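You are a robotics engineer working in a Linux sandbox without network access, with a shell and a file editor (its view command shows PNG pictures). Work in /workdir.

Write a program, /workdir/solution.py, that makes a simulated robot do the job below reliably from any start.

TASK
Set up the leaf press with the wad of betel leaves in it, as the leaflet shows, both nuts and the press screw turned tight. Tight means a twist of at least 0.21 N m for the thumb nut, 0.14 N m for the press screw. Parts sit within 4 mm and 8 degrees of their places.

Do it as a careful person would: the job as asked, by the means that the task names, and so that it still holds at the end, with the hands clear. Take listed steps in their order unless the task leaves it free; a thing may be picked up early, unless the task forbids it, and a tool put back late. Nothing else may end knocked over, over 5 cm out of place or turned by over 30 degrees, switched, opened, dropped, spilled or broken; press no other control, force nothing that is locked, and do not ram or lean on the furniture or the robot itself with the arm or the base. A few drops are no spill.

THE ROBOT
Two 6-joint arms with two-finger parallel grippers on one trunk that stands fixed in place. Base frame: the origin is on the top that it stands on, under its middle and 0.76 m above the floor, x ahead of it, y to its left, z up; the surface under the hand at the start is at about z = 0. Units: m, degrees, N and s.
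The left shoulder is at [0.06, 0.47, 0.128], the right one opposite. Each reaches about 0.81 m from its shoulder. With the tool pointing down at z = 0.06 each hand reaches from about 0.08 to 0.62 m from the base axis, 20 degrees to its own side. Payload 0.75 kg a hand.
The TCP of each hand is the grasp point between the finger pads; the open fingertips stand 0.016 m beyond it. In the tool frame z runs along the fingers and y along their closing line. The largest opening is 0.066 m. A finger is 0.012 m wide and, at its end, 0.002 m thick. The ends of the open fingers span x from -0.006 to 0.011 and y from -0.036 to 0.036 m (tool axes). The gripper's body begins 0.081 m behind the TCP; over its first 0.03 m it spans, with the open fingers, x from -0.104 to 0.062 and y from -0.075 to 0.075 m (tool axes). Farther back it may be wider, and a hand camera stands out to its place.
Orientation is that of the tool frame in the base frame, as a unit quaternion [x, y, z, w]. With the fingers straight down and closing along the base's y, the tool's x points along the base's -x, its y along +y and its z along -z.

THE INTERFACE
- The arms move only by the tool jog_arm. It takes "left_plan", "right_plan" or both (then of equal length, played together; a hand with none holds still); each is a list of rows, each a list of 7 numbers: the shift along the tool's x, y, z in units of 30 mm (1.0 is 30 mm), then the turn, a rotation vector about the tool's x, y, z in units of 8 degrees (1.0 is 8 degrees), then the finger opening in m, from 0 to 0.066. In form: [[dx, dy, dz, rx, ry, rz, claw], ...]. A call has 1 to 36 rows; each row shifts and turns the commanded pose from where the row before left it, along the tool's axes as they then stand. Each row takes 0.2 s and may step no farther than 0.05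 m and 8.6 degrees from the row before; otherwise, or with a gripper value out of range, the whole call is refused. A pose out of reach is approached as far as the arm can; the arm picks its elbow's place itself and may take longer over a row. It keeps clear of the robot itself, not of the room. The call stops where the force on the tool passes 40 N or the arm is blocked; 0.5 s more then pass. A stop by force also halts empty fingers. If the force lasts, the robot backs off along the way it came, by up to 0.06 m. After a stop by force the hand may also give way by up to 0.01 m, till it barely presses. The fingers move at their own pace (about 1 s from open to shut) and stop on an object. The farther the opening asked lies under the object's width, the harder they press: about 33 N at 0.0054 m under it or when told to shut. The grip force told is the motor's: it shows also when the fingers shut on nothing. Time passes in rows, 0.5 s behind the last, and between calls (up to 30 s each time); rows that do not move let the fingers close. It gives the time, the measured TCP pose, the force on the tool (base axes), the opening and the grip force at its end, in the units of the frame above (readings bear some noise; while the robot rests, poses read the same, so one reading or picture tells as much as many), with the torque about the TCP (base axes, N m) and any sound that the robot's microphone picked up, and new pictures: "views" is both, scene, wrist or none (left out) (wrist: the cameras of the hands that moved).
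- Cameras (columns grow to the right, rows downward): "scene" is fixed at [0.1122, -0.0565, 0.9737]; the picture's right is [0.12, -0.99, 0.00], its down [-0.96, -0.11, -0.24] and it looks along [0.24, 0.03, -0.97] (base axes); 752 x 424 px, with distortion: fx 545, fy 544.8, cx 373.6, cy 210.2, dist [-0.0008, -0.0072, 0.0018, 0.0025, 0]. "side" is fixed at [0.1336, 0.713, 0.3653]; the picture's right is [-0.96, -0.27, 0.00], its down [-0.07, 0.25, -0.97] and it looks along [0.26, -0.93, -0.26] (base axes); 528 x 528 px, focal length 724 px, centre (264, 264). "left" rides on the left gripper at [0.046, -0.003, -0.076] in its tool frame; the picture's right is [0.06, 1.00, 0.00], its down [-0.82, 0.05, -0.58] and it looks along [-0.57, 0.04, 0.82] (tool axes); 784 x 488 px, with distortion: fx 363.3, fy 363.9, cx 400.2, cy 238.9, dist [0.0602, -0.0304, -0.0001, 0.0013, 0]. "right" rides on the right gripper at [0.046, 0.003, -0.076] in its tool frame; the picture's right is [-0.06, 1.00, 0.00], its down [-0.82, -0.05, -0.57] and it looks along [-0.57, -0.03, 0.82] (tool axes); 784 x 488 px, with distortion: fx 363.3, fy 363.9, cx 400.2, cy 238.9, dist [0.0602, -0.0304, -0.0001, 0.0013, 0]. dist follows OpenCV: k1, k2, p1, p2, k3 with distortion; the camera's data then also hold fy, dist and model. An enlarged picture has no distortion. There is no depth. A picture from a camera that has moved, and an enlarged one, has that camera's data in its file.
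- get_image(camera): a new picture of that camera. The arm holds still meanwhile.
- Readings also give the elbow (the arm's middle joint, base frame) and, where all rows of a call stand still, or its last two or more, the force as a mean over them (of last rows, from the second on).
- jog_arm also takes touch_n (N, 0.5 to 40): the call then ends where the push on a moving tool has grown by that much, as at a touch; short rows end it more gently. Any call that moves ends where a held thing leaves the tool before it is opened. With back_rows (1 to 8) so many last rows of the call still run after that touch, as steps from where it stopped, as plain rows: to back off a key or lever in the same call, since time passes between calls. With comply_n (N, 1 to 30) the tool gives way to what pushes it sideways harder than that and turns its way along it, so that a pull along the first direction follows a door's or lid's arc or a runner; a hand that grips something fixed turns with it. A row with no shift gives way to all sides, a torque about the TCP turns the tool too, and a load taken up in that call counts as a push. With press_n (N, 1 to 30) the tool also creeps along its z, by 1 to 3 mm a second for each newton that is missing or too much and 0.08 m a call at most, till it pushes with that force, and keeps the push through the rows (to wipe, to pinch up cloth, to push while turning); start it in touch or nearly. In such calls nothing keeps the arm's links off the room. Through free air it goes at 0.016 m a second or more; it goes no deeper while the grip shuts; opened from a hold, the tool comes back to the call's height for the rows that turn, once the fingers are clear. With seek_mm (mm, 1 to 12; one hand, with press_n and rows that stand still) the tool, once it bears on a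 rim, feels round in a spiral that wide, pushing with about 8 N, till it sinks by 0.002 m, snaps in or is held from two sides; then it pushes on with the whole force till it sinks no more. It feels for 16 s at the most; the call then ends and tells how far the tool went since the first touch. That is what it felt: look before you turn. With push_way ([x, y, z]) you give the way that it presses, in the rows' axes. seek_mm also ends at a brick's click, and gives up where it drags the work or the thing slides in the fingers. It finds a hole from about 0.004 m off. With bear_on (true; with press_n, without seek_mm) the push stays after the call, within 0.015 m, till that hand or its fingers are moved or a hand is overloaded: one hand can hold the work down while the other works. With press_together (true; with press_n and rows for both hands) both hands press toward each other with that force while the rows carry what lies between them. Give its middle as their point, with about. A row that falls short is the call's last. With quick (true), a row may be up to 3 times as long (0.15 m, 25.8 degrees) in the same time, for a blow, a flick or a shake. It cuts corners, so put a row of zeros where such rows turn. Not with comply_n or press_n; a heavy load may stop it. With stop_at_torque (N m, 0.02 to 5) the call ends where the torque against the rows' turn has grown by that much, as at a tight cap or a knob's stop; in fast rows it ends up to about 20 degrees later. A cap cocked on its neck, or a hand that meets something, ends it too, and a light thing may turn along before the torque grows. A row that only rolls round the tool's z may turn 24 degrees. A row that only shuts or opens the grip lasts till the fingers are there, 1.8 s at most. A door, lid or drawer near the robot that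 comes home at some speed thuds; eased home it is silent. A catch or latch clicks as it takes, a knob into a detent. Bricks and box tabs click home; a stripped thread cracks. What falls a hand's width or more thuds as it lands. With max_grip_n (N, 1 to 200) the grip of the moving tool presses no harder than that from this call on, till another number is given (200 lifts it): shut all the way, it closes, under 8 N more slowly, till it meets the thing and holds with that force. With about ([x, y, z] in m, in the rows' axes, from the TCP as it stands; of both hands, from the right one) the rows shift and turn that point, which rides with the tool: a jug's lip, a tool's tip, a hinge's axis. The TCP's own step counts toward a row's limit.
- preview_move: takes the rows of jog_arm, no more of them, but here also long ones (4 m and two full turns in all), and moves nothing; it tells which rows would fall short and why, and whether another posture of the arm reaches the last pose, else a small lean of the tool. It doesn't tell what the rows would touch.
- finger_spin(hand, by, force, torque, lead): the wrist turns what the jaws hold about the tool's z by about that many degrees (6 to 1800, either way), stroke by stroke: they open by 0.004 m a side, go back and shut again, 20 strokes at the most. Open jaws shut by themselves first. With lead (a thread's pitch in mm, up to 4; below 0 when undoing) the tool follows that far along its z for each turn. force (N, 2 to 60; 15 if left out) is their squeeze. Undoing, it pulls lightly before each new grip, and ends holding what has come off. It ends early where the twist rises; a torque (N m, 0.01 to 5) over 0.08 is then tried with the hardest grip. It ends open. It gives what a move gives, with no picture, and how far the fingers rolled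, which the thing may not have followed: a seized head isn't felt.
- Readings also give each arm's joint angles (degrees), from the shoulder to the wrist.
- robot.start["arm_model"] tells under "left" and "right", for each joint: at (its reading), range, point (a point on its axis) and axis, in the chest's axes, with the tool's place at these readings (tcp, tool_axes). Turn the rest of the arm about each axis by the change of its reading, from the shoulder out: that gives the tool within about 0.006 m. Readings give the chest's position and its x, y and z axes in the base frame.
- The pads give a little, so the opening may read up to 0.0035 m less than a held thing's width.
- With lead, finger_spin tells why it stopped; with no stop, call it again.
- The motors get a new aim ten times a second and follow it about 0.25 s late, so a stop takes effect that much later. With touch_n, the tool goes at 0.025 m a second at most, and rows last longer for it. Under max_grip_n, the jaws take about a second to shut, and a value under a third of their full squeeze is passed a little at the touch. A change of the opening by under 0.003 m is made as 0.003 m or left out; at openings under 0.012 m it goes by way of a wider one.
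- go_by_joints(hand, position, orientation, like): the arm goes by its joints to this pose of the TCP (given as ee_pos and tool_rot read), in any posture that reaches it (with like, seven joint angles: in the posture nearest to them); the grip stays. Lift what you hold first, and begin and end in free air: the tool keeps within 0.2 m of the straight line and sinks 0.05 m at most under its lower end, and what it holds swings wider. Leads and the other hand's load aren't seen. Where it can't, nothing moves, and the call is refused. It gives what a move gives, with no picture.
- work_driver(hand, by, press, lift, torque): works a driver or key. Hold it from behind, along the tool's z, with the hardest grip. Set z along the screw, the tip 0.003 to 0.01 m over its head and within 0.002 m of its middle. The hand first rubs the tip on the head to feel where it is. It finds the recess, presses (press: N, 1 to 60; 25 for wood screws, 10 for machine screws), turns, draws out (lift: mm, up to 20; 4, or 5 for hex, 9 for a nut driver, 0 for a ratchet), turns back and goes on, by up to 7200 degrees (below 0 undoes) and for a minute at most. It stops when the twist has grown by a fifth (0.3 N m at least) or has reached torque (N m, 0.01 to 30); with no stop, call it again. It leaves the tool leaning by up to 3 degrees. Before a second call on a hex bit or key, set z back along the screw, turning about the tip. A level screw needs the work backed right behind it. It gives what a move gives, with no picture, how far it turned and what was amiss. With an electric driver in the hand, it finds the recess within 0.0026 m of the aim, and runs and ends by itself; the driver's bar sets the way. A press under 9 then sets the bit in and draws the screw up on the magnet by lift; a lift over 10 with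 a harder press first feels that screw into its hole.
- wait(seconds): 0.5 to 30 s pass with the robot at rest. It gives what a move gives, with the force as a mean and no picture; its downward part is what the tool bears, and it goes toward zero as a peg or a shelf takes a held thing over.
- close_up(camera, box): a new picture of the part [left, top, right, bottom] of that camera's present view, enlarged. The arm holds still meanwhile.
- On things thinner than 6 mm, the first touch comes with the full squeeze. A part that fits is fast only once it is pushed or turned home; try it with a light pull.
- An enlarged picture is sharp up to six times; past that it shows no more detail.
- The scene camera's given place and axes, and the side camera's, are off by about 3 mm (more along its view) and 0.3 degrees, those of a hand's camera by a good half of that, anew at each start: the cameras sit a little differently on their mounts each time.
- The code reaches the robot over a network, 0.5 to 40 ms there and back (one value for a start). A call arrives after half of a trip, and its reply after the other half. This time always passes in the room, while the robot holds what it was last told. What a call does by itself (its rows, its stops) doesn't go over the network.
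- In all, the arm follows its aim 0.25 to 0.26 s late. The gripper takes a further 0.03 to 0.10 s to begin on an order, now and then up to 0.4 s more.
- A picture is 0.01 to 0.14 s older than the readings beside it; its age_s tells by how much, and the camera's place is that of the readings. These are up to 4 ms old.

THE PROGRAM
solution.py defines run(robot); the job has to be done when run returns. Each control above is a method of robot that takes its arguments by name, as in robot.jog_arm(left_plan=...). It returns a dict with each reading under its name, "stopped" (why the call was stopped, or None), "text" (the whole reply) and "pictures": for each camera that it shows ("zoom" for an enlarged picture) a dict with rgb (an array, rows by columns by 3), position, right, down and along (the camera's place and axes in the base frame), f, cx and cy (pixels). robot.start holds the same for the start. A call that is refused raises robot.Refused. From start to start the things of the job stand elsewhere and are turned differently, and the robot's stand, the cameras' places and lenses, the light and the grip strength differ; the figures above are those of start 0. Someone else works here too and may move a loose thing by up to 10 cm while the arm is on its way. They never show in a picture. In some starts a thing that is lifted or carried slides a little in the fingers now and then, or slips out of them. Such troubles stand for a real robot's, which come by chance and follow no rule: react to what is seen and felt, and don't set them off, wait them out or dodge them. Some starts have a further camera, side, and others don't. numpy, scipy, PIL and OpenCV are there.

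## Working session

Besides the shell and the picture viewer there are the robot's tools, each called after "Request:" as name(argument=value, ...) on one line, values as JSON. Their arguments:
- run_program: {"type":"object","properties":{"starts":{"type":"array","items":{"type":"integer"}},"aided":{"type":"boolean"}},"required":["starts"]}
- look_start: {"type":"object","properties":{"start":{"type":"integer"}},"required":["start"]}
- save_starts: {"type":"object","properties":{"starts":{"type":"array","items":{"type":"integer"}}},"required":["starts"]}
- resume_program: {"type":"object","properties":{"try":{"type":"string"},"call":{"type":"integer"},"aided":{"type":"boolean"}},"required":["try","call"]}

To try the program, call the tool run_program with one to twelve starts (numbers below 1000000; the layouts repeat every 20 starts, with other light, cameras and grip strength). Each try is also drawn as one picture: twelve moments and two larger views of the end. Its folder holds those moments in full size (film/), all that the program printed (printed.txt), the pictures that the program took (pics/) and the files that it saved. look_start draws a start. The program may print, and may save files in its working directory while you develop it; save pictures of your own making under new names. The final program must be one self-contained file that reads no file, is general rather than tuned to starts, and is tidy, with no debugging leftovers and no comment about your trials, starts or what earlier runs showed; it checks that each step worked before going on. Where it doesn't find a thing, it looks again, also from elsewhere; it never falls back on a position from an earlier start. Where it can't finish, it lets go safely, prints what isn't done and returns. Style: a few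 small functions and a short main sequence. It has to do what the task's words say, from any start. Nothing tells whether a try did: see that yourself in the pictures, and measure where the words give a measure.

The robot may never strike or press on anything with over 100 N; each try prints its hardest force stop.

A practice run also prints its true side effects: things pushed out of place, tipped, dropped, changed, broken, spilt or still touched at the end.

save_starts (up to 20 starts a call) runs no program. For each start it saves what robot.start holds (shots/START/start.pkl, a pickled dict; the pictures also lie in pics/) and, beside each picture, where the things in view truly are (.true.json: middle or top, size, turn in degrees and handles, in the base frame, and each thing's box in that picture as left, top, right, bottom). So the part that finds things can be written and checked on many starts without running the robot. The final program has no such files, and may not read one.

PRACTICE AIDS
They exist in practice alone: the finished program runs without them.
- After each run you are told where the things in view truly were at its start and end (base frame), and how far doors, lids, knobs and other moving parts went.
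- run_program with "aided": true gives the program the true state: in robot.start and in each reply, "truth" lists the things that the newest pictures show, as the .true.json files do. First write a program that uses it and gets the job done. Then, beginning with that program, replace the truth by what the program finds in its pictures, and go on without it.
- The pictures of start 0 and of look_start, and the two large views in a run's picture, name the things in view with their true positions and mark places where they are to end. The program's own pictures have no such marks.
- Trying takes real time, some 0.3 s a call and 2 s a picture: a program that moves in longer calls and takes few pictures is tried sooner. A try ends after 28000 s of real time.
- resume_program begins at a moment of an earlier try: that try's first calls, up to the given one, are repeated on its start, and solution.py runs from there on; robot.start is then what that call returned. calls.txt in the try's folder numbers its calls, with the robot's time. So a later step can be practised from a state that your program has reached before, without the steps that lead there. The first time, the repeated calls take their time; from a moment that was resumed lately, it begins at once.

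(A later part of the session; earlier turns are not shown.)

```bash
cd /workdir && cat src/g_arm.py && cat src/h_plan.py
```

```text
DOWN = np.diag([-1.0, 1.0, -1.0])
OPEN = 0.066
POLE = np.array([-0.03, 0.0])
SAG = np.radians([0, -0.3, 0.1, 0, 0, 0])
FRICTION = np.radians([0.22, 0.6, 0.55, 0.15, 0.25, 0.25])
SLACK = np.radians([0.035, 0.08, 0.1, 0.08, 0.1, 0.2])
PACE = 1 / np.radians([3.5, 3, 5, 7, 7, 8])


class Trouble(Exception):
    """A step didn't work."""


class Moved(Trouble):
    """The frame or a board isn't where it was."""


class Arm:
    """One arm. Poses are true ones in the cloth's frame; the joints' own errors are learnt from the hand's pictures."""

    def __init__(self, robot, side):
        self.robot, self.side = robot, side
        chest = pose(np.array(robot.start["chest axes"], float).T, robot.start["chest position"])
        self.told = self.true = Linkage(apply(chest, robot.start["arm_model"][side]["point"][1]))
        self.doubt = np.diag(np.square([0.02, 0.02, 0.02, 0.06, 0.06, 0.04, 0.01, 0.008, 0.004, 0.006, 0.006, 0.001, 0.001, 0.002]))
        self.claw, self.lead, self.held, self.placed = OPEN, SAG, None, False
        self.take(robot.start)
        self.aim = self.seen_at = self.q
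        self.lens = View(robot.start["pictures"][side])
        self.eye = self.calibrate(self.lens)

    def take(self, reply):
        get = lambda key: reply[f"{self.side}_{key}"]
        self.read = pose(Rotation.from_quat(get("tool_rot")).as_matrix(), get("ee_pos"))
        self.q, self.width, self.reply = self.told.solve(self.read), get("grip_width"), reply
        self.force, self.twist, self.squeeze = np.array(get("ft_force")), -self.read[:3, 2] @ get("moment"), get("finger_force")
        return reply

    @property
    def tool(self):
        return self.true.forward(self.q)

    def calibrate(self, view):
        """The camera's pose on the hand, from the fingers in its picture."""
        view.T = inv(self.read) @ view.told
        fingers = Fingers(self.width)
        tries = [fit(fingers, pose(p=(x, y, 0)), [view], [0.002] * 3 + [0.003] * 3, (0.001, 0.0005, 0.0003, 0.0002), about=np.eye(4))
                 for x in (-0.003, 0, 0.003) for y in (-0.002, 0, 0.002)]
        return inv(max(tries, key=lambda t: t[1])[0]) @ view.T

    def look(self, cloth):
        """A picture of the hand's camera, placed by the cloth in it; the arm learns where it truly is."""
        view = View(self.robot.get_image(camera=self.side)["pictures"][self.side], self.lens.white)
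        fingers = Fingers(self.width)
        for piece in fingers.both(Fingers.WEDGE) + fingers.both(Fingers.ROOT):
            view.cover(piece, 3, self.eye)
        clear = view.free.copy()
        if self.held:
            for piece in self.held.shape.pieces:
                view.cover(apply(self.held.in_hand, piece), 8, self.eye)
        self.placed |= self.learn(cloth, view)
        view.free, view.T = clear, self.tool @ self.eye
        return view

    def learn(self, cloth, view):
        """Corrects the arm's errors by the cloth in the picture, unless that is too little to outweigh what is known."""
        self.doubt[:6, :6] += np.eye(6) * (0.0004 + 0.0006 * np.abs(self.q - self.seen_at).max()) ** 2
        self.seen_at, start = self.q, self.true.errors
        camera = lambda errors: Linkage(self.told.shoulder, errors).forward(self.q) @ self.eye
        J = np.array([gap(camera(start + 1e-5 * e), camera(start)) * 1e5 for e in np.eye(len(start))]).T
        expected = J @ self.doubt @ J.T
        for rough in (False, True)[int(np.trace(expected[:3, :3]) > 0.004 ** 2):]:
            found = cloth.locate(view, camera(start), rough)
            if found:
                T, noise, count = found
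                weight, off = np.linalg.inv(expected + noise + np.diag([0.0001] * 3 + [0.0004] * 3) ** 2), gap(T, camera(start))
                if count >= (25 if rough else 10) and off @ weight @ off < 40 + count:
                    gain, errors = self.doubt @ J.T @ weight, start
                    for _ in range(3):
                        errors = start + gain @ (gap(T, camera(errors)) + J @ (errors - start))
                    self.true, self.doubt = Linkage(self.told.shoulder, errors), self.doubt - gain @ J @ self.doubt
                    return True
        return False

    def rows_to(self, aim):
        """The rows that take the commanded pose to that of these joint angles."""
        start = self.told.forward(self.aim)
        move, self.aim = gap(self.told.forward(aim), start), aim
        n = 1 + int(max(np.linalg.norm(move[:3]) / 0.048, np.degrees(np.linalg.norm(move[3:])) / 8.4))
        axes = [rot(move[3:] * i / n) @ start[:3, :3] for i in range(n)]
        return [[*(move[:3] @ R / n / 0.03), *(np.degrees(move[3:] @ R) / n / 8), self.claw] for R in axes]

    def still(self, n):
        return [[0] * 6 + [self.claw]] * n

    def play(self, rows, may_stop=False, **options):
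        """Runs the rows and tells whether they were stopped. Trouble where they shouldn't be, or the part has left the fingers."""
        for i in range(0, len(rows), 36):
            plan = [[float(v) for v in row] for row in rows[i:i + 36]]
            try:
                stopped = self.take(self.robot.jog_arm(**{self.side + "_plan": plan}, **options))["stopped"]
            except self.robot.Refused as refusal:
                self.aim = self.q + self.lead
                raise Trouble(refusal)
            short = any("out of reach" in key for key in self.reply)
            if stopped or "press_n" in options:
                self.aim, self.lead = self.q, np.zeros(6)
            elif short:
                self.aim = self.q + self.lead
            if self.held and (self.width < 0.004 or "left the tool" in str(stopped)):
                self.held, lost, T = None, self.held, self.tool @ self.held.in_hand
                lost.T = lifted(T, 0.004 - apply(T, lost.shape.points)[:, 2].min())
                raise Trouble(f"the {lost.kind} left the fingers")
            if short or (stopped and not may_stop):
                raise Trouble(stopped or f"the {self.side} arm falls short")
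        return bool(stopped)

    def follow(self, path, rest=1):
        """Goes through these joint angles. Each joint's aim leads it by what its friction holds back,
        and by what it fell short of in the last move."""
        at, short, rows = self.q, self.aim - self.q - self.lead, []
        for q in np.clip(path, *Linkage.LIMITS):
            moves = abs(q - at) > SLACK
            self.lead = np.where(moves, SAG + FRICTION * np.sign(q - at), self.lead)
            at = np.where(moves, q, at)
            rows += self.rows_to(at + self.lead + short)
        self.play(rows + self.still(rest))

    def roll(self, angle, rest=0, pace=24, **options):
        """Turns the last joint alone, by at most pace degrees a row."""
        n = 1 + int(abs(np.degrees(angle)) / pace)
        self.aim = self.aim + angle * np.eye(6)[5]
        return self.play([[0] * 5 + [np.degrees(angle) / n / 8, self.claw]] * n + self.still(rest), **options)

    def go(self, goal, step=0.01):
        """Goes straight to goal, or as far as the arm stretches."""
        start = self.tool
        move = gap(self.toward(start, goal), start)
        n = 1 + int(max(np.linalg.norm(move[:3]) / step, np.linalg.norm(move[3:]) / (8 * step)))
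        self.follow([self.true.solve(nudge(start, move * i / n)) for i in range(1, n + 1)])

    def toward(self, start, goal):
        """The last pose on the line from start to goal that the arm reaches."""
        line = (nudge(start, gap(goal, start) * share) for share in np.linspace(1, 0, 11))
        return next((T for T in line if self.strain(T) < np.inf), start)

    def ease(self, goal, way=-UP, point=(0, 0, 0.02), within=1, steer=0.8):
        """Feels its way in small steps till the point of the tool is at its place in goal, or till the hand bears on something.
        Where it arrives too far to the side, it takes a new run-up. Gives how much of the way is left."""
        free, left, point, run_ups = max(2, -self.force @ way), np.inf, pose(p=point), 2
        for count in range(25):
            miss, before, push = gap(goal @ point, self.tool @ point), left, -self.force @ way
            left = miss[:3] @ way
            miss[:3] -= way * left
            moving = before - left > 0.0008
            if count == 1 and moving and not self.held:
                free = max(free, push)
            if push > free + (5 if moving else 3.2):
                break
            free += 0.25 * moving * (push - free)
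            step = np.clip(0.7 * left, 0.0015, 0.006)
            if left < 0.001:
                if not run_ups or max(np.linalg.norm(miss[:3]), -left / 2) < within:
                    break
                step, run_ups = left - 0.005, run_ups - 1
            self.follow([self.true.solve(nudge(self.tool @ point, steer * miss + np.r_[way * step, 0, 0, 0]) @ inv(point))], 0)
        return left

    def seek(self):
        """Presses down lightly and feels round for the hole."""
        self.relax()
        self.play(self.still(4), may_stop=True, press_n=6, seek_mm=4, push_way=[float(v) for v in -self.tool[2, :3]])

    def relax(self):
        """Takes the push off whatever the hand touches."""
        self.lead = SAG
        self.play(self.rows_to(self.q + self.lead))

    def fingers(self, opening, force=None):
        self.claw = float(np.clip(opening, 0, OPEN))
        self.play(self.still(4), **({"max_grip_n": force} if force else {}))

    @property
    def parking(self):
        return downward(0, (0.25, self.told.shoulder[1], 0.27))

    def cloud(self):
        hand = hand_points(max(self.claw, self.width))
        return np.vstack([hand, apply(self.held.in_hand, self.held.shape.points)]) if self.held else hand

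    def cramped(self, T):
        """Whether the arm at this pose comes too near the camera's post or its own base."""
        base, wrist, shares = self.told.shoulder, apply(T, -self.true.hand), np.array([[0], [0.25], [0.5], [1]])
        arm, hand = wrist + shares * (base - wrist), wrist + shares * (T[:3, 3] - wrist)
        return near(POLE, 0.125)(np.vstack([arm, hand])).any() or near(base, 0.18)(hand).any()

    def strain(self, T):
        """How awkward a pose is for the arm; infinite out of reach."""
        spare = np.degrees(self.true.spare(self.true.solve(T)))
        if (spare < (2, 1, 4, 3, 1, 3)).any() or self.cramped(T):
            return np.inf
        return (np.clip(1 - spare / (20, 10, 35, 20, 12, 25), 0, 1) ** 2).sum() * 2 + 1 + T[2, 2]

    def travel(self, goal, room):
        """Goes to goal by the shortest of some ways that keeps well clear of everything."""
        cloud, start, end = self.cloud(), self.q, self.true.solve(goal)
        raised = lambda q, a: np.clip(q + np.radians(a) * np.array([0, -1, 0.3, 0, 0.7 * np.cos(q[3]), 0]), *Linkage.LIMITS)
        rng = np.random.default_rng(0)
        ways = [[start, raised(start, a), raised(end, b), end] for a in (0, 5, 10, 18, 28) for b in (0, 5, 10, 18, 28)]
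        ways += [[start, raised(start, a), raised((start + end) / 2 + rng.normal(0, 0.3, 6), 20), raised(end, a), end] for a in (0, 5, 12) * 20]
        length = lambda way: np.linalg.norm(np.diff(way, axis=0)[:, :3], axis=1).sum()
        least, best = 25, None
        for way in sorted(ways, key=length):
            path, cost = joint_line(way), length(way)
            for q in np.vstack([np.linspace(a, b, 4)[1:] for a, b in zip([start, *path], path)]):
                if cost > least:
                    break
                T = self.true.forward(q)
                cost += room.risk(apply(T, cloud)) + 2 * self.cramped(T)
            if cost < least:
                least, best = cost, path
        if best is None:
            raise Trouble(f"the {self.side} arm finds no clear way")
        self.lead = self.aim - self.q
        self.follow(best, 2)


def joint_line(way):
    """Joint angles through these corners, a row's worth apart."""
    return np.vstack([between(a * PACE, b * PACE, 1)[1:] / PACE for a, b in zip(way, way[1:]) if (a != b).any()] or way[-1:])


def close_up(robot, camera, view, point, radius):
    middle = view.project(np.asarray(point, float))
    half = view.K[0, 0] * radius / np.linalg.norm(view.eye - point)
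    size = np.array(view.rgb.shape[1::-1])
    half = np.minimum(max(half, size[1] / 12) * size / size[1], size / 2)
    if np.any(middle < 0) or np.any(middle > size):
        return None
    middle = np.clip(middle, half, size - half)
    box = [int(v) for v in (*(middle - half), *(middle + half))]
    return View(robot.close_up(camera=camera, box=box)["pictures"]["zoom"], view.white)


def downward(yaw, p):
    """The tool pointing down; at yaw 0 its camera looks along the base's x."""
    return pose(rot(UP * yaw) @ DOWN, p)
PADS, TIPS = 0.003, 0.0169  # the middle of the pads along the tool's x, and the finger ends along its z
SIGHT = np.array([-0.47, 0, 0.88])  # from the hand's camera to the pads
TURNING = (45, -45, 60, -60, 75, -75, 90, -90, 105, -105, 120, -120, 135, -135)
# kind: the squeeze, and its grips: the width there, the fingers' opening round that, the height on the part's axis,
# how far the finger ends go past that, and the leans of the tool from the axis
GRIPS = {
    "beaker": (15, [(0.058, 0.066, 0.046, 0.005, (0, 15, -15)), (0.058, 0.066, 0.026, 0.006, TURNING)]),
    "basket": (15, [(0.0486, 0.06, 0.043, 0.006, (0, 15, -15)), (0.0486, 0.06, 0.018, 0.006, TURNING[6:]), (0.0486, 0.06, 0.041, 0.005, TURNING[:6])]),
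    "wad": (1, [(0.033, 0.048, 0.011, 0.0035, (0, 15, -15)), (0.033, 0.048, 0.009, 0.004, TURNING[:8])]),
    "piston": (10, [(0.016, 0.032, 0.039, 0.007, (0, 15, -15, 30, -30)), (0.016, 0.032, 0.027, 0.005, TURNING)]),
    "crossbar": (30, [(0.03, 0.042, 0.0055, 0.0025, (0, 15, -15, 25, -25))]),
    "nut": (19, [(0.027, 0.04, 0.009, 0.005, (0, 6, -6, 20, -20, 35, -35)), (0.027, 0.04, 0.009, 0.004, TURNING),
                 (0.016, 0.032, 0.002, 0.003, (135, -135, 150, -150))]),
    "screw": (22, [(0.04, 0.057, 0.054, 0.01, (0, 6, -6, 20, -20)), (0.04, 0.057, 0.054, 0.008, TURNING),
                   (0.012, 0.028, 0.01, 0.007, TURNING[10:] + (150, -150))]),
}
# kind: how far it goes down its thread, the thread's pitch, and the twist that is asked for
THREADS = {"nut": (0.0065, 0.00125, 0.21), "screw": (0.01, 0.00175, 0.14)}


class Thing:
    """T: its pose, None while it is held or not found. views: the hand's pictures that last showed it.
    origin: where it was last picked up. not_at: spots where it was looked for in vain. askew: it may lie tilted without showing it."""

    def __init__(self, kind):
        self.kind, self.shape = kind, SHAPES[kind]
        self.T = self.in_hand = self.seat = self.origin = None
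        self.views, self.not_at, self.seated, self.askew = [], [], False, False

    @property
    def points(self):
        return apply(self.T, self.shape.points)

    @property
    def middle(self):
        return apply(self.T, self.shape.middle)

    def at_seat(self, T):
        """Whether the part at T stands upright in its seat, or on its thread."""
        if self.seat.host.T is None:
            return False
        off = apply(T, self.shape.middle) - apply(self.seat.T, self.shape.middle)
        return np.linalg.norm(off[:2]) < 0.006 and T[2, 2] > 0.95 and -0.025 < off[2] < 0.012

    def spins(self, T, grasp, sway):
        """Turns about its own axis that leave the part at T as it is. Where it lies, they keep the fingers level, within sway steps."""
        if self.kind == "crossbar":
            return np.array([0, np.pi])
        steps = np.arange(24) if abs(T[2, 2]) > 0.5 else np.add.outer((0, 12), np.arange(-sway, sway + 1)).ravel()
        return np.arctan2(T[2, 1], T[2, 0]) + np.arctan2(grasp.T[0, 1], grasp.T[1, 1]) + SPINS[steps]


class Place:
    """A pose for a part, on a host or on the table. rim: how high over it the part may meet an edge.
    floor: how high over it the finger ends have to stay. snug: it leaves the part next to no play. tipped: the part falls flat from it."""

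    def __init__(self, local, host=None, rim=0.0, floor=-1.0, snug=False, tipped=False):
        self.local, self.host, self.rim, self.floor, self.snug, self.tipped, self.misses = local, host, rim, floor, snug, tipped, 0

    @property
    def T(self):
        return self.host.T @ self.local if self.host else self.local

    def fall(self, grasp):
        """From how high a part in this grasp has to be let go."""
        return max(0, self.floor - apply(grasp.T, grasp.hand)[:, 2].min())


class Grasp:
    """The tool's pose T in a part's frame, the hand's points as it opens there, and what speaks against this grasp and against seating with it.
    The camera should look at a thread aslant from above, and the wad falls straightest from upright fingers."""

    def __init__(self, kind, T, width, opening, cost=0):
        self.T, self.width, self.opening, self.cost, self.hand = T, width, opening, cost, hand_points(opening)
        self.lean, steep = np.degrees(np.arccos(np.clip(-T[2, 2], -1, 1))), -T[2, :3] @ SIGHT
        self.seating = max(0, 25 * (steep - 0.87), 12 * (0.4 - steep)) if kind in THREADS else float(kind == "wad" and self.lean > 5)
        if abs(T[2, 1]) > 0.14 or self.lean > (100 if kind in THREADS else 35):
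            self.seating = np.inf


def grasps(kind):
    """The tool leans about its closing line and, to take a bar that lies askew by its edges or its faces, rolls.
    Low parts may be taken less deep, and the bar off its middle."""
    ways = [(0, 0, lean, *grip) for *grip, leans in GRIPS[kind][1] for lean in leans]
    if kind == "crossbar":
        ways += [(0, roll, 0, 0.03, 0.042, 0.0055, 0.0045) for roll in (12, -12, 20, -20)]
        ways = [(x, *way[1:]) for way in ways for x in (0, 0.02, -0.02)]
        ways += [(x, roll, 0, 0.011, 0.022, 0.0055, -0.005) for roll in (82, -82, 90, -90) for x in (0.023, -0.023)]
    return [Grasp(kind, pose(rot([np.radians(roll), 0, 0]) @ turn_y(np.radians(lean)) @ DOWN, (x, 0, height)) @ pose(p=(-PADS, 0, depth - less - TIPS)),
                  width, opening, 40 * abs(x) + 400 * less + 0.3 * (0 < abs(lean) < 10) + 0.03 * min(abs(roll), 90 - abs(roll)))
            for x, roll, lean, width, opening, height, depth in ways for less in (0, 0.0025)[:1 + (kind in ("crossbar", "nut"))]]


def held_grasp(arm):
    return Grasp(arm.held.kind, inv(arm.held.in_hand), arm.width, arm.width + 0.012)


def effort(arm, room, hand, tool, lift):
    """How hard it is to work at this tool pose, and to leave it backward or upward; infinite where it can't be done."""
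    cost = arm.strain(tool)
    if cost == np.inf or arm.strain(backed(tool, 0.015)) == np.inf:
        return np.inf
    P = apply(tool, hand)
    margin = min(room.clearance(P), room.clearance(P - 0.02 * tool[:3, 2]))
    return max(cost, arm.strain(lifted(tool, lift))) + (np.inf, 2.5, 0.8, 0.2, 0)[margin] + 25 * room.trespass(P)


def best_spin(arm, grasp, room, thing, place=None, lift=0.03):
    """The effort of taking the part with this grasp, or of leaving it at the place, and the part's easiest turn for that."""
    extra = grasp.seating if place is thing.seat else 0
    if extra == np.inf:
        return extra, 0
    T, lift = (lifted(place.T, place.fall(grasp)), max(0, place.rim - place.fall(grasp)) + 0.012) if place else (thing.T, lift)
    tools = [(spun(T, angle) @ grasp.T, angle) for angle in thing.spins(T, grasp, 0 if place else 2)]
    return min((extra + effort(arm, room, grasp.hand, tool, lift) + 0.05 * abs(arm.true.solve(tool) - arm.q).max(), angle) for tool, angle in tools)


def fingertip(arms, room, spots):
    """The arm, and the tool's pose about a spot, that suit best to bring one end of the open fingers down on each of these spots."""
    hand = hand_points(OPEN)
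    ways = [(arm, pose(turn_z(yaw) @ turn_y(lean) @ DOWN) @ pose(p=(-PADS, side * (OPEN / 2 + 0.006), -TIPS)))
            for arm in arms for yaw in SPINS for lean in (0, 0.14, -0.14) for side in (1, -1)]
    costs = [max(effort(arm, room, hand, pose(p=spot) @ tool, 0.035) for spot in spots) for arm, tool in ways]
    if min(costs) == np.inf:
        raise Trouble("no finger gets into the basket")
    return ways[np.argmin(costs)]


def stands(room, kind):
    """Free level places to set a part down on, upright and lying, or the bar flat and tipped, the roomiest first."""
    tall = cv2.distanceTransform((room.height < 0.01).astype(np.uint8), cv2.DIST_L2, 3) * room.STEP
    spots = np.array([(x, y, 0) for x in np.arange(0.1, room.far - 0.03, 0.015) for y in np.arange(room.sides[0] + 0.04, room.sides[1] - 0.04, 0.015)])
    spots = spots[np.argsort(0.15 * abs(spots[:, 1]) - np.minimum(tall[room.cells(spots)], 0.09))]
    bar = kind == "crossbar"
    stances = [(0, yaw) for yaw in (SPINS[:12:3] if bar else SPINS[:int(kind != "screw")])]
    stances += [(angle, yaw) for yaw in SPINS[::3] for angle in ((30, 50) if bar else LOOKS[kind][3][:1])]
    places = []
    for angle, yaw in stances:
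        T, taken = resting(kind, angle, yaw, np.zeros(3)), []
        P = apply(T, SHAPES[kind].points[::3])
        for spot in spots:
            if len(taken) < (3 if angle or bar else 8) and all(np.linalg.norm(spot - other) > 0.08 for other in taken):
                low, high = room.ground(P * 1.15 + spot)
                if high < min(0.009, low + 0.001) and room.clearance(P + spot + UP * 0.012) == 4:
                    taken.append(spot)
                    places.append(Place(pose(T[:3, :3], T[:3, 3] + spot + UP * high), tipped=bar and angle > 0))
    return places


def route(arms, room, thing):
    """The first move of the easiest way for the part to its seat, straight or with new grasps at stops on the table:
    the arm, its grasp, and the place to bring the part to."""
    efforts = lambda holds, places: np.array([[best_spin(*hold, room, thing, place)[0] for hold in holds] for place in places])
    holds = [(arm, grasp) for grasp in grasps(thing.kind) for arm in arms]
    first = [(arm, held_grasp(arm)) for arm in arms if arm.held] or holds
    costs = np.array([grasp.cost for _, grasp in holds])
    taking = efforts(holds, [None])[0] + costs if first is holds else 0
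    places = [thing.seat]
    total = taking + efforts(first, places)
    if total.min() > 2.5 or thing.askew:
        places += stands(room, thing.kind)
        table = efforts(holds, places)
        hops = (table[:, None] + table[None] + costs).min(axis=2) + 2
        onward = np.where([place.tipped for place in places], 8, np.r_[0, hops[1:, 0]])
        for _ in range(2):
            onward = np.minimum(onward, (hops + onward).min(axis=1))
        total = taking + (table if first is holds else efforts(first, places)) + onward[:, None]
        total[0] += 50 * thing.askew
    if total.min() == np.inf:
        raise Trouble(f"no way to bring the {thing.kind} to its place")
    place, hold = np.unravel_index(total.argmin(), total.shape)
    return *first[hold], places[place]


def viewpoint(arm, room, point, distance, unlike=()):
    """A clear tool pose from which the hand's camera sees the point, from another side than the views in unlike."""
    options, cloud = [], arm.cloud() if arm.held else hand_points(OPEN)
    for yaw in SPINS:
        for far, lean in ((1, 0), (1, -0.3), (1, 0.3), (1.15, 0.15), (1.3, 0), (1.3, 0.35), (1.7, 0), (1.7, 0.35), (1.7, -0.35)):
            R = turn_z(yaw) @ turn_y(-lean) @ DOWN
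            way = R @ arm.eye[:3, 2]
            T = pose(R, point - way * distance * far - R @ arm.eye[:3, 3])
            same = max([way @ unit(point - view.eye) for view in unlike], default=0)
            cost = arm.strain(T) + 2 * far + 0.2 * abs(arm.true.solve(T) - arm.q).max() + 15 * max(0, same - 0.85)
            options.append((cost, len(options), T))
    for cost, _, T in sorted(options):
        P = apply(T, cloud)
        if cost < np.inf and P[:, 2].min() > 0.068 and room.clearance(P, 0.025) == 4 and room.in_sight(apply(T, arm.eye[:3, 3]), point):
            return T
    return None
```

```bash
cd /workdir && cat exp/trace.py && cat build.sh rs lg && ls runs | tail -20
```

```text
import pickle,time,sys,os,traceback
LOG=open('log.txt','w'); KEEP=[]; S=dict(calls=0,truth=[],bench=None,part=None,ease=None,t0=time.process_time())
np.set_printoptions(suppress=True,precision=1,linewidth=200,floatmode='fixed',sign=' ')
NAMES={'leaf press frame':'frame','juice beaker':'beaker','strainer basket':'basket','betel leaf wad':'wad','piston':'piston','crossbar':'crossbar','thumb nut':'nut','press screw':'screw','strainer board':'blue board','crossbar board':'teal board'}
def log(*a): print(f"{S['calls']:3d}",*a,file=LOG,flush=True)
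def v3(v): return '['+' '.join(f'{x:.1f}' for x in v)+']'
def fmt(T): return 'None' if T is None else f"{v3(T[:3,3]*1000)} t{np.degrees(np.arccos(np.clip(T[2,2],-1,1))):.0f} y{np.degrees(np.arctan2(T[1,0],T[0,0])):.0f}"
def fg(d): return v3(d[:3]*1000)+v3(np.degrees(d[3:]))
def truths(*only): return '; '.join(f"{NAMES[t['name']]} {[round(v*1000) for v in t['centre']]} y{t['yaw']:.0f} t{t.get('tilt',0):.0f}" for t in S['truth'] if NAMES.get(t['name']) in only)
class Proxy:
    def __init__(s,r): s.r=r; s.start=r.start; s.Refused=r.Refused
    def __getattr__(s,name):
        def call(**k):
            if S['calls']>S.get('cap',1300) or S.get('prints',0)>S.get('pcap',9): raise SystemError('dev cap')
            r=getattr(s.r,name)(**k); S['calls']+=1; S['clock']=r.get('clock',S.get('clock',0))
            if r.get('truth') and r.get('pictures'): S['truth']=r['truth']
            extra={a:b for a,b in r.items() if b and a not in('text','pictures','truth','clock') and not a.startswith(('left_','right_','chest')) and 'joints allow' not in a and not a.startswith(('stopped in','stops so far'))}
            if name=='finger_spin' and not S.get('spun'): S['spun']=1; log(r['text'][-700:])
            if extra: log('   !',name,{a:b for a,b in k.items() if 'plan' not in a},extra)
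            return r
        return call
def wrap(owner,name,after=None,before=None):
    f=owner[name] if isinstance(owner,dict) else getattr(owner,name)
    def g(*a,**k):
        caller=sys._getframe(1).f_code.co_name
        if caller=='<genexpr>': caller=sys._getframe(2).f_code.co_name
        m=before(*a,**k) if before else None
        r=f(*a,**k)
        if after: after(r,m,caller,*a,**k)
        return r
    if isinstance(owner,dict): owner[name]=g
    else: setattr(owner,name,g)
G=globals()
def after_look(v,b,c,arm,cloth):
    B=S['bench']; log('  look',arm.side[0],c,'learnt' if S.get('learnt') else 'NOT learnt',fg(gap(arm.tool,b)),'|',truths(S['part'].kind if S['part'] else '',*(['frame'] if c in('sits','grip') and S['part'].kind in THREADS else [])))
    KEEP.append(dict(call=S['calls'],side=arm.side,T=v.T,white=v.white,eye=arm.eye,width=arm.width,things=[(t.kind,t.T) for t in B.known()],held=arm.held and (arm.held.kind,arm.held.in_hand),truth=S['truth']))
wrap(Arm,'look',after_look,lambda arm,c:arm.tool)
wrap(Arm,'learn',lambda r,*a:S.update(learnt=r))
FITS=[]
def after_fit(r,m,c,kind,tries,views,*a,**k):
    if c in('search','inspect'): FITS.append((r[1],fmt(r[0]))); return
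    if c=='confirm' and (r[1]>.25 and np.linalg.norm(gap(r[0],tries[0])[:3])<.001 or r[2]<.3): return
    if c=='slid' and len(tries)<8 and np.linalg.norm(gap(r[0],tries[0])[:3])<.0015 and r[1]>.3: return
    log('   fit',c,kind,f'{r[1]:.2f}/{r[2]:.2f}',fg(gap(r[0],tries[0])),len(tries))
def fits():
    best=sorted(FITS,reverse=True); FITS.clear(); return ' '.join(f'{s:.2f}' for s,_ in best[:4])+(' best '+best[0][1] if best else '')
wrap(Bench,'search',lambda r,m,c,B,t,*a,**k:(log('   search',c,t.kind,fits(),f'-> {len(r)}'),FITS.extend(m)),lambda *a,**k:(FITS[:],FITS.clear())[0])
wrap(G,'best_fit',after_fit)
MOUTH=[]
wrap(G,'fit',lambda r,m,c,sh,T,*a,**k:isinstance(sh,Detail) and MOUTH.append(r[1:]))
wrap(Bench,'sight',lambda r,m,c,B,pl,v:(log('   sight',fg(gap(pl.T,m)),'mouth %.2f/%.2f'%max(MOUTH) if MOUTH else ''),MOUTH.clear()),lambda B,pl,v:pl.T)
def lean(T): return f"lean {np.degrees(np.arctan2(-T[0,2]*0+np.hypot(T[0,2],T[1,2]),-T[2,2])):.0f} h{apply(T,UP*TIPS)[2]*1000:.0f}"
wrap(G,'route',lambda r,m,c,arms,room,th:log(' route',th.kind,r[0].side,lean(r[1].T),'SEAT' if r[2] is th.seat else 'stand '+fmt(r[2].T),f'{time.process_time()-m:.1f}s'),lambda *a:time.process_time())
def ease_before(arm,goal,way=-UP,point=(0,0,.02),**k): S['ease']=(goal,point,way,[]); return S['calls']
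def ease_after(r,m,c,arm,goal,way=-UP,point=(0,0,.02),**k):
    steps=S['ease'][3]; S['ease']=None
    log('  ease',f'left {r*1000:.1f}',fg(gap(goal@pose(p=point),arm.tool@pose(p=point))),' '.join(steps))
wrap(Arm,'ease',ease_after,ease_before)
def play_after(r,m,c,arm,rows,**k):
    if S['ease']:
        goal,point,way,steps=S['ease']; d=gap(goal@pose(p=point),arm.tool@pose(p=point))[:3]; l=d@way
        steps.append(f'{l*1000:.1f}/{np.linalg.norm(d-l*way)*1000:.1f}/{arm.force[2]:.0f}')
wrap(Arm,'play',play_after)
wrap(Arm,'travel',lambda r,m,c,arm,goal,room:log('  travel',arm.side[0],c,v3(goal[:3,3]*1000),f'tilt {np.degrees(np.arccos(min(1,-goal[2,2]))):.0f} miss',fg(gap(goal,arm.tool))))
wrap(Arm,'fingers',lambda r,m,c,arm,o,f=None:log('  fingers',c,f'{o*1000:.0f} -> {arm.width*1000:.1f}',arm.reply[arm.side+'_finger_force'],fg(gap(arm.tool,m))),lambda arm,*a:arm.tool)
wrap(Arm,'seek',lambda r,m,c,arm:log('  seek moved',fg(gap(arm.tool,m))),lambda arm:arm.tool)
wrap(Bench,'inspect',lambda r,m,c,B,p,**k:log(' inspect',p.kind,fits(),'lost:',[q.kind for q in B.parts if q.T is None]))
wrap(Bench,'survey',lambda r,m,c,B:log(' survey',c,truths(*NAMES.values())))
wrap(Arm,'roll',lambda r,m,c,arm,a,**k:log('  roll',c,f'{np.degrees(a):.0f} J6 {np.degrees(arm.q[5]):.1f} twist {arm.twist:.2f} w{arm.width*1000:.1f} F',v3(arm.force),v3((arm.tool-m)[:3,3]*1000),'STOP'*r),lambda arm,*a,**k:arm.tool)
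wrap(G,'sits',lambda r,m,c,B,p:log(' sits',p.kind,r))
class Pick(pickle.Pickler):
    def persistent_id(s,o):
        if isinstance(o,Proxy): return 'robot'
        if isinstance(o,type) and G.get(o.__name__) is o and o.__name__!='Rotation': return 'class:'+o.__name__
        if isinstance(o,Shape): return 'shape:'+[k for k,v in SHAPES.items() if v is o][0]
        if isinstance(o,Cloth) and not getattr(s,'all',0): return 'cloth'
        if isinstance(o,View): o.slopes=o.greens=None
def thaw(path,robot,cloth=None):
    class Un(pickle.Unpickler):
        def persistent_load(s,i): return robot if i=='robot' else cloth if i=='cloth' else G[i[6:]] if i.startswith('class') else SHAPES[i[6:]]
    return Un(open(path,'rb')).load()
def checkpoint(B):
    if not os.path.exists('cloth.pkl'):
        p=Pick(open('cloth.pkl','wb')); p.all=1; p.dump((B.cloth,B.scene))
    C=copy.copy(B); C.scene=C.first=None
    for a in B.arms: a.reply=None
    for t in B.parts:
        if t.seated: t.views=[]
    Pick(open(f"ck{S['calls']}.pkl",'wb')).dump(C)
def mount_before(B,p):
    S['part']=p; checkpoint(B); log('=== MOUNT',p.kind,f"t {S.get('clock',0):.0f}",f"cpu {time.process_time()-S['t0']:.0f}s")
wrap(G,'mount',None,mount_before)
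wrap(G,'tighten',None,lambda B,p:(checkpoint(B),log('=== TIGHTEN',p.kind)))
_print=print
def print(*a,**k):
    if 'file' not in k: log('PRINT',*a); S['prints']=S.get('prints',0)+1
    _print(*a,**k)
RESUME=None
_run=run; _init=Bench.__init__; _begin=Bench.begin; _steps=steps
def run(robot):
    robot=Proxy(robot)
    def init(B,r):
        S['bench']=B
        if not RESUME: return _init(B,r)
        cloth,scene=thaw(f'/workdir/runs/{RESUME[0]}/cloth.pkl',r)
        B.__dict__.update(thaw(f'/workdir/runs/{RESUME[0]}/ck{RESUME[1]}.pkl',r,cloth).__dict__); B.scene=scene; B.first=scene[0]; S['calls']=RESUME[1]
        Bench.begin=lambda B:None
        G['steps']=lambda B:[p for p in _steps(B) if not p.seated]
    Bench.__init__=init
    try: _run(robot)
    except SystemError: log('DEV CAP'); _print('dev cap')
    except Exception:
        log(traceback.format_exc()); raise
    finally: pickle.dump(KEEP,open('keep.pkl','wb')); log('END',f"cpu {time.process_time()-S['t0']:.0f}s mem",__import__('resource').getrusage(0).ru_maxrss//1024)
#!/bin/bash
# usage: build.sh main.py  -> solution.py
cd /workdir; for f in src/[a-y]_*.py "$@"; do cat $f; echo; echo; done > solution.py; python3 -m py_compile solution.py
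#!/bin/bash
# usage: rs run call   (build for resume)
cd /workdir; echo "RESUME=('$1',$2)" > /tmp/resume.py; ./build.sh exp/trace.py /tmp/resume.py "${@:3}"
#!/bin/bash
# usage: lg run from to
grep -v "! jog_arm {[^}]*} {\"[a-z]* joints allow a turn about the tool's z of\": \[[-0-9., ]*\]}$" /workdir/runs/$1/log.txt | awk -v a=${2:-0} -v b=${3:-99999} '$1+0>=a && $1+0<=b' | grep -v "${SKIP:-zzzz}" | sed "s/\"[a-z]* joints allow a turn about the tool's z of\": \[[-0-9., ]*\]//" | cut -c1-${W:-230}
034_start44
034_start47
034_start78
034_start91
034_start92
034_start97
035_start91
036_start91
037_start91
038_start78
039_start100
039_start101
039_start109
039_start111
039_start116
039_start117
040_start109
041_start109
042_start91
043_start91
```

```bash
cd /workdir && cat src/f_room.py && grep -n "def resting" -A12 src/*.py && grep -n "^LOOSE\|^ON_TABLE\|^SPINS" src/*.py && grep -n "def best_fit" -A28 src/f_fit.py src/f_find.py
```

```text
class Room:
    """How high things stand over each spot of the table, to keep the hand clear of them."""
    CORNER, SIZE, STEP = np.array([-0.2, -0.78]), (640, 1040), 0.0015
    MARGINS = (1, 2, 4, 8)

    def __init__(self, things, dishes):
        x, y = self.CORNER[:, None, None] + np.mgrid[:self.SIZE[0], :self.SIZE[1]] * self.STEP
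        self.height = np.where((np.hypot(x, y) < 0.05) | ((x < 0) & (abs(y) < 0.05)), 1, 0).astype(np.float32)
        boards = np.vstack([thing.points for thing in things if "board" in thing.kind])
        self.far = boards[:, 0].max()
        self.height = np.maximum(self.height, np.clip((x - self.far - 0.015) * 1.5, 0, 0.28)).astype(np.float32)
        self.sides = boards[:, 1].min() - 0.015, boards[:, 1].max() + 0.015
        np.maximum.at(self.height, self.cells(dishes[(dishes[:, 1] < self.sides[0]) | (dishes[:, 1] > self.sides[1])]), 0.03)
        for thing in things:
            P = apply(thing.T, thing.shape.skin)
            np.maximum.at(self.height, self.cells(P), P[:, 2].astype(np.float32))
        self.wider = np.stack([cv2.dilate(self.height, disc(r)) for r in self.MARGINS], axis=-1)

    def cells(self, P):
        return tuple(np.clip(((P[:, :2] - self.CORNER) / self.STEP + 0.5).astype(int), 0, np.array(self.SIZE) - 1).T)

    def clearance(self, P, above=0.001):
        """How many of the sideways margins these points keep."""
        return int((self.wider[self.cells(P)] + above < P[:, 2:]).all(axis=0).sum())

    def risk(self, P):
        """What it costs to pass with these points."""
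        room = (P[:, 2:] - self.wider[self.cells(P)]).min(axis=0)
        return (10, 1, 0.2, 0.03, 0)[(room > (-0.002, 0.002, 0.008, 0.02)).sum()] + 3 * self.trespass(P)

    def ground(self, P):
        """The lowest and the highest of what lies under these points and close around them."""
        around = np.vstack([P + (x, y, 0) for x in (-0.004, 0.004) for y in (-0.004, 0.004)])
        heights = self.height[self.cells(around)]
        return heights.min(), heights.max()

    def bears(self, P, slack):
        """Whether a thing with these points rests on something, neither in the air nor inside something else."""
        sunk = self.height[self.cells(P)] - P[:, 2]
        return sunk.max() > -slack and (sunk > slack).mean() < 0.25

    def between_boards(self, P):
        return (P[..., 1] > self.sides[0] - 0.02) & (P[..., 1] < self.sides[1] + 0.02) & (P[..., 0] < self.far + 0.02)

    def trespass(self, P):
        """How far the points reach, low down, past the boards' outer edges, where the other dishes stand."""
        y = P[P[:, 2] < 0.055, 1]
        return max(0, self.sides[0] - y.min(), y.max() - self.sides[1]) if len(y) else 0

    def in_sight(self, eye, point):
        P = between(point + unit(eye - point) * 0.012, eye, 0.003)
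        return self.clearance(P) > 1
src/f_find.py:157:def resting(kind, angle, yaw, point):
src/f_find.py-158-    """The part tipped by angle and turned by yaw, with its middle over the point and its underside at the point's height."""
src/f_find.py-159-    R = turn_z(yaw) @ rot(np.radians(angle) * np.eye(3)[int(kind != "crossbar")])
src/f_find.py-160-    return pose(R, point - np.r_[(R @ SHAPES[kind].middle)[:2], (SHAPES[kind].points @ R[2]).min()])
src/f_find.py-161-
src/f_find.py-162-
src/f_find.py-163-def guesses(kind, views, allowed, count, fallen=False):
src/f_find.py-164-    """For each of the likeliest spots in these pictures from one eye, the poses that the part may have there."""
src/f_find.py-165-    radius, height, tilts, _, ((colour, _, _), *_) = LOOKS[kind]
src/f_find.py-166-    level = Level(views, height + 0.006, allowed)
src/f_find.py-167-    if colour == "red":
src/f_find.py-168-        return list(level.slabs(kind, count))
src/f_find.py-169-    if kind == "screw":
src/a_cam.py:10:SPINS = np.radians(np.arange(0, 360, 15))
src/f_find.py:47:ON_TABLE = np.array([0.01, 0.01, 1e-4, 1e-4, 1e-4, 0.1])
src/f_find.py:48:LOOSE = np.array([0.01, 0.01, 0.005, 0.2, 0.2, 0.2])
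src/f_find.py:211:def best_fit(kind, tries, views, others=(), spread=None):
src/f_find.py-212-    """Of these guesses, the pose that fits the pictures best, its score, and the share of it that is in sight."""
src/f_find.py-213-    spread = (ON_TABLE if kind == "frame" or "board" in kind else LOOSE) if spread is None else spread
src/f_find.py-214-    fine = np.clip(min(0.8 * np.linalg.norm(view.eye - tries[0][:3, 3]) / view.K[0, 0] for view in views), 0.0003, 0.001)
src/f_find.py-215-    if len(tries) > 15:
src/f_find.py-216-        tries = sorted(tries, key=lambda T: -refit(kind, T, views[:1], spread, (0.003,), others)[1])[:10]
src/f_find.py-217-    for widths, count in (((0.003, 0.0015), 4), ((0.0015, 0.0008, fine, fine), 1)):
src/f_find.py-218-        results = sorted((refit(kind, T, views, spread, widths, others) for T in tries), key=lambda result: -result[1])
src/f_find.py-219-        tries = [T for T, _, _ in results[:count]]
src/f_find.py-220-    return results[0]
```

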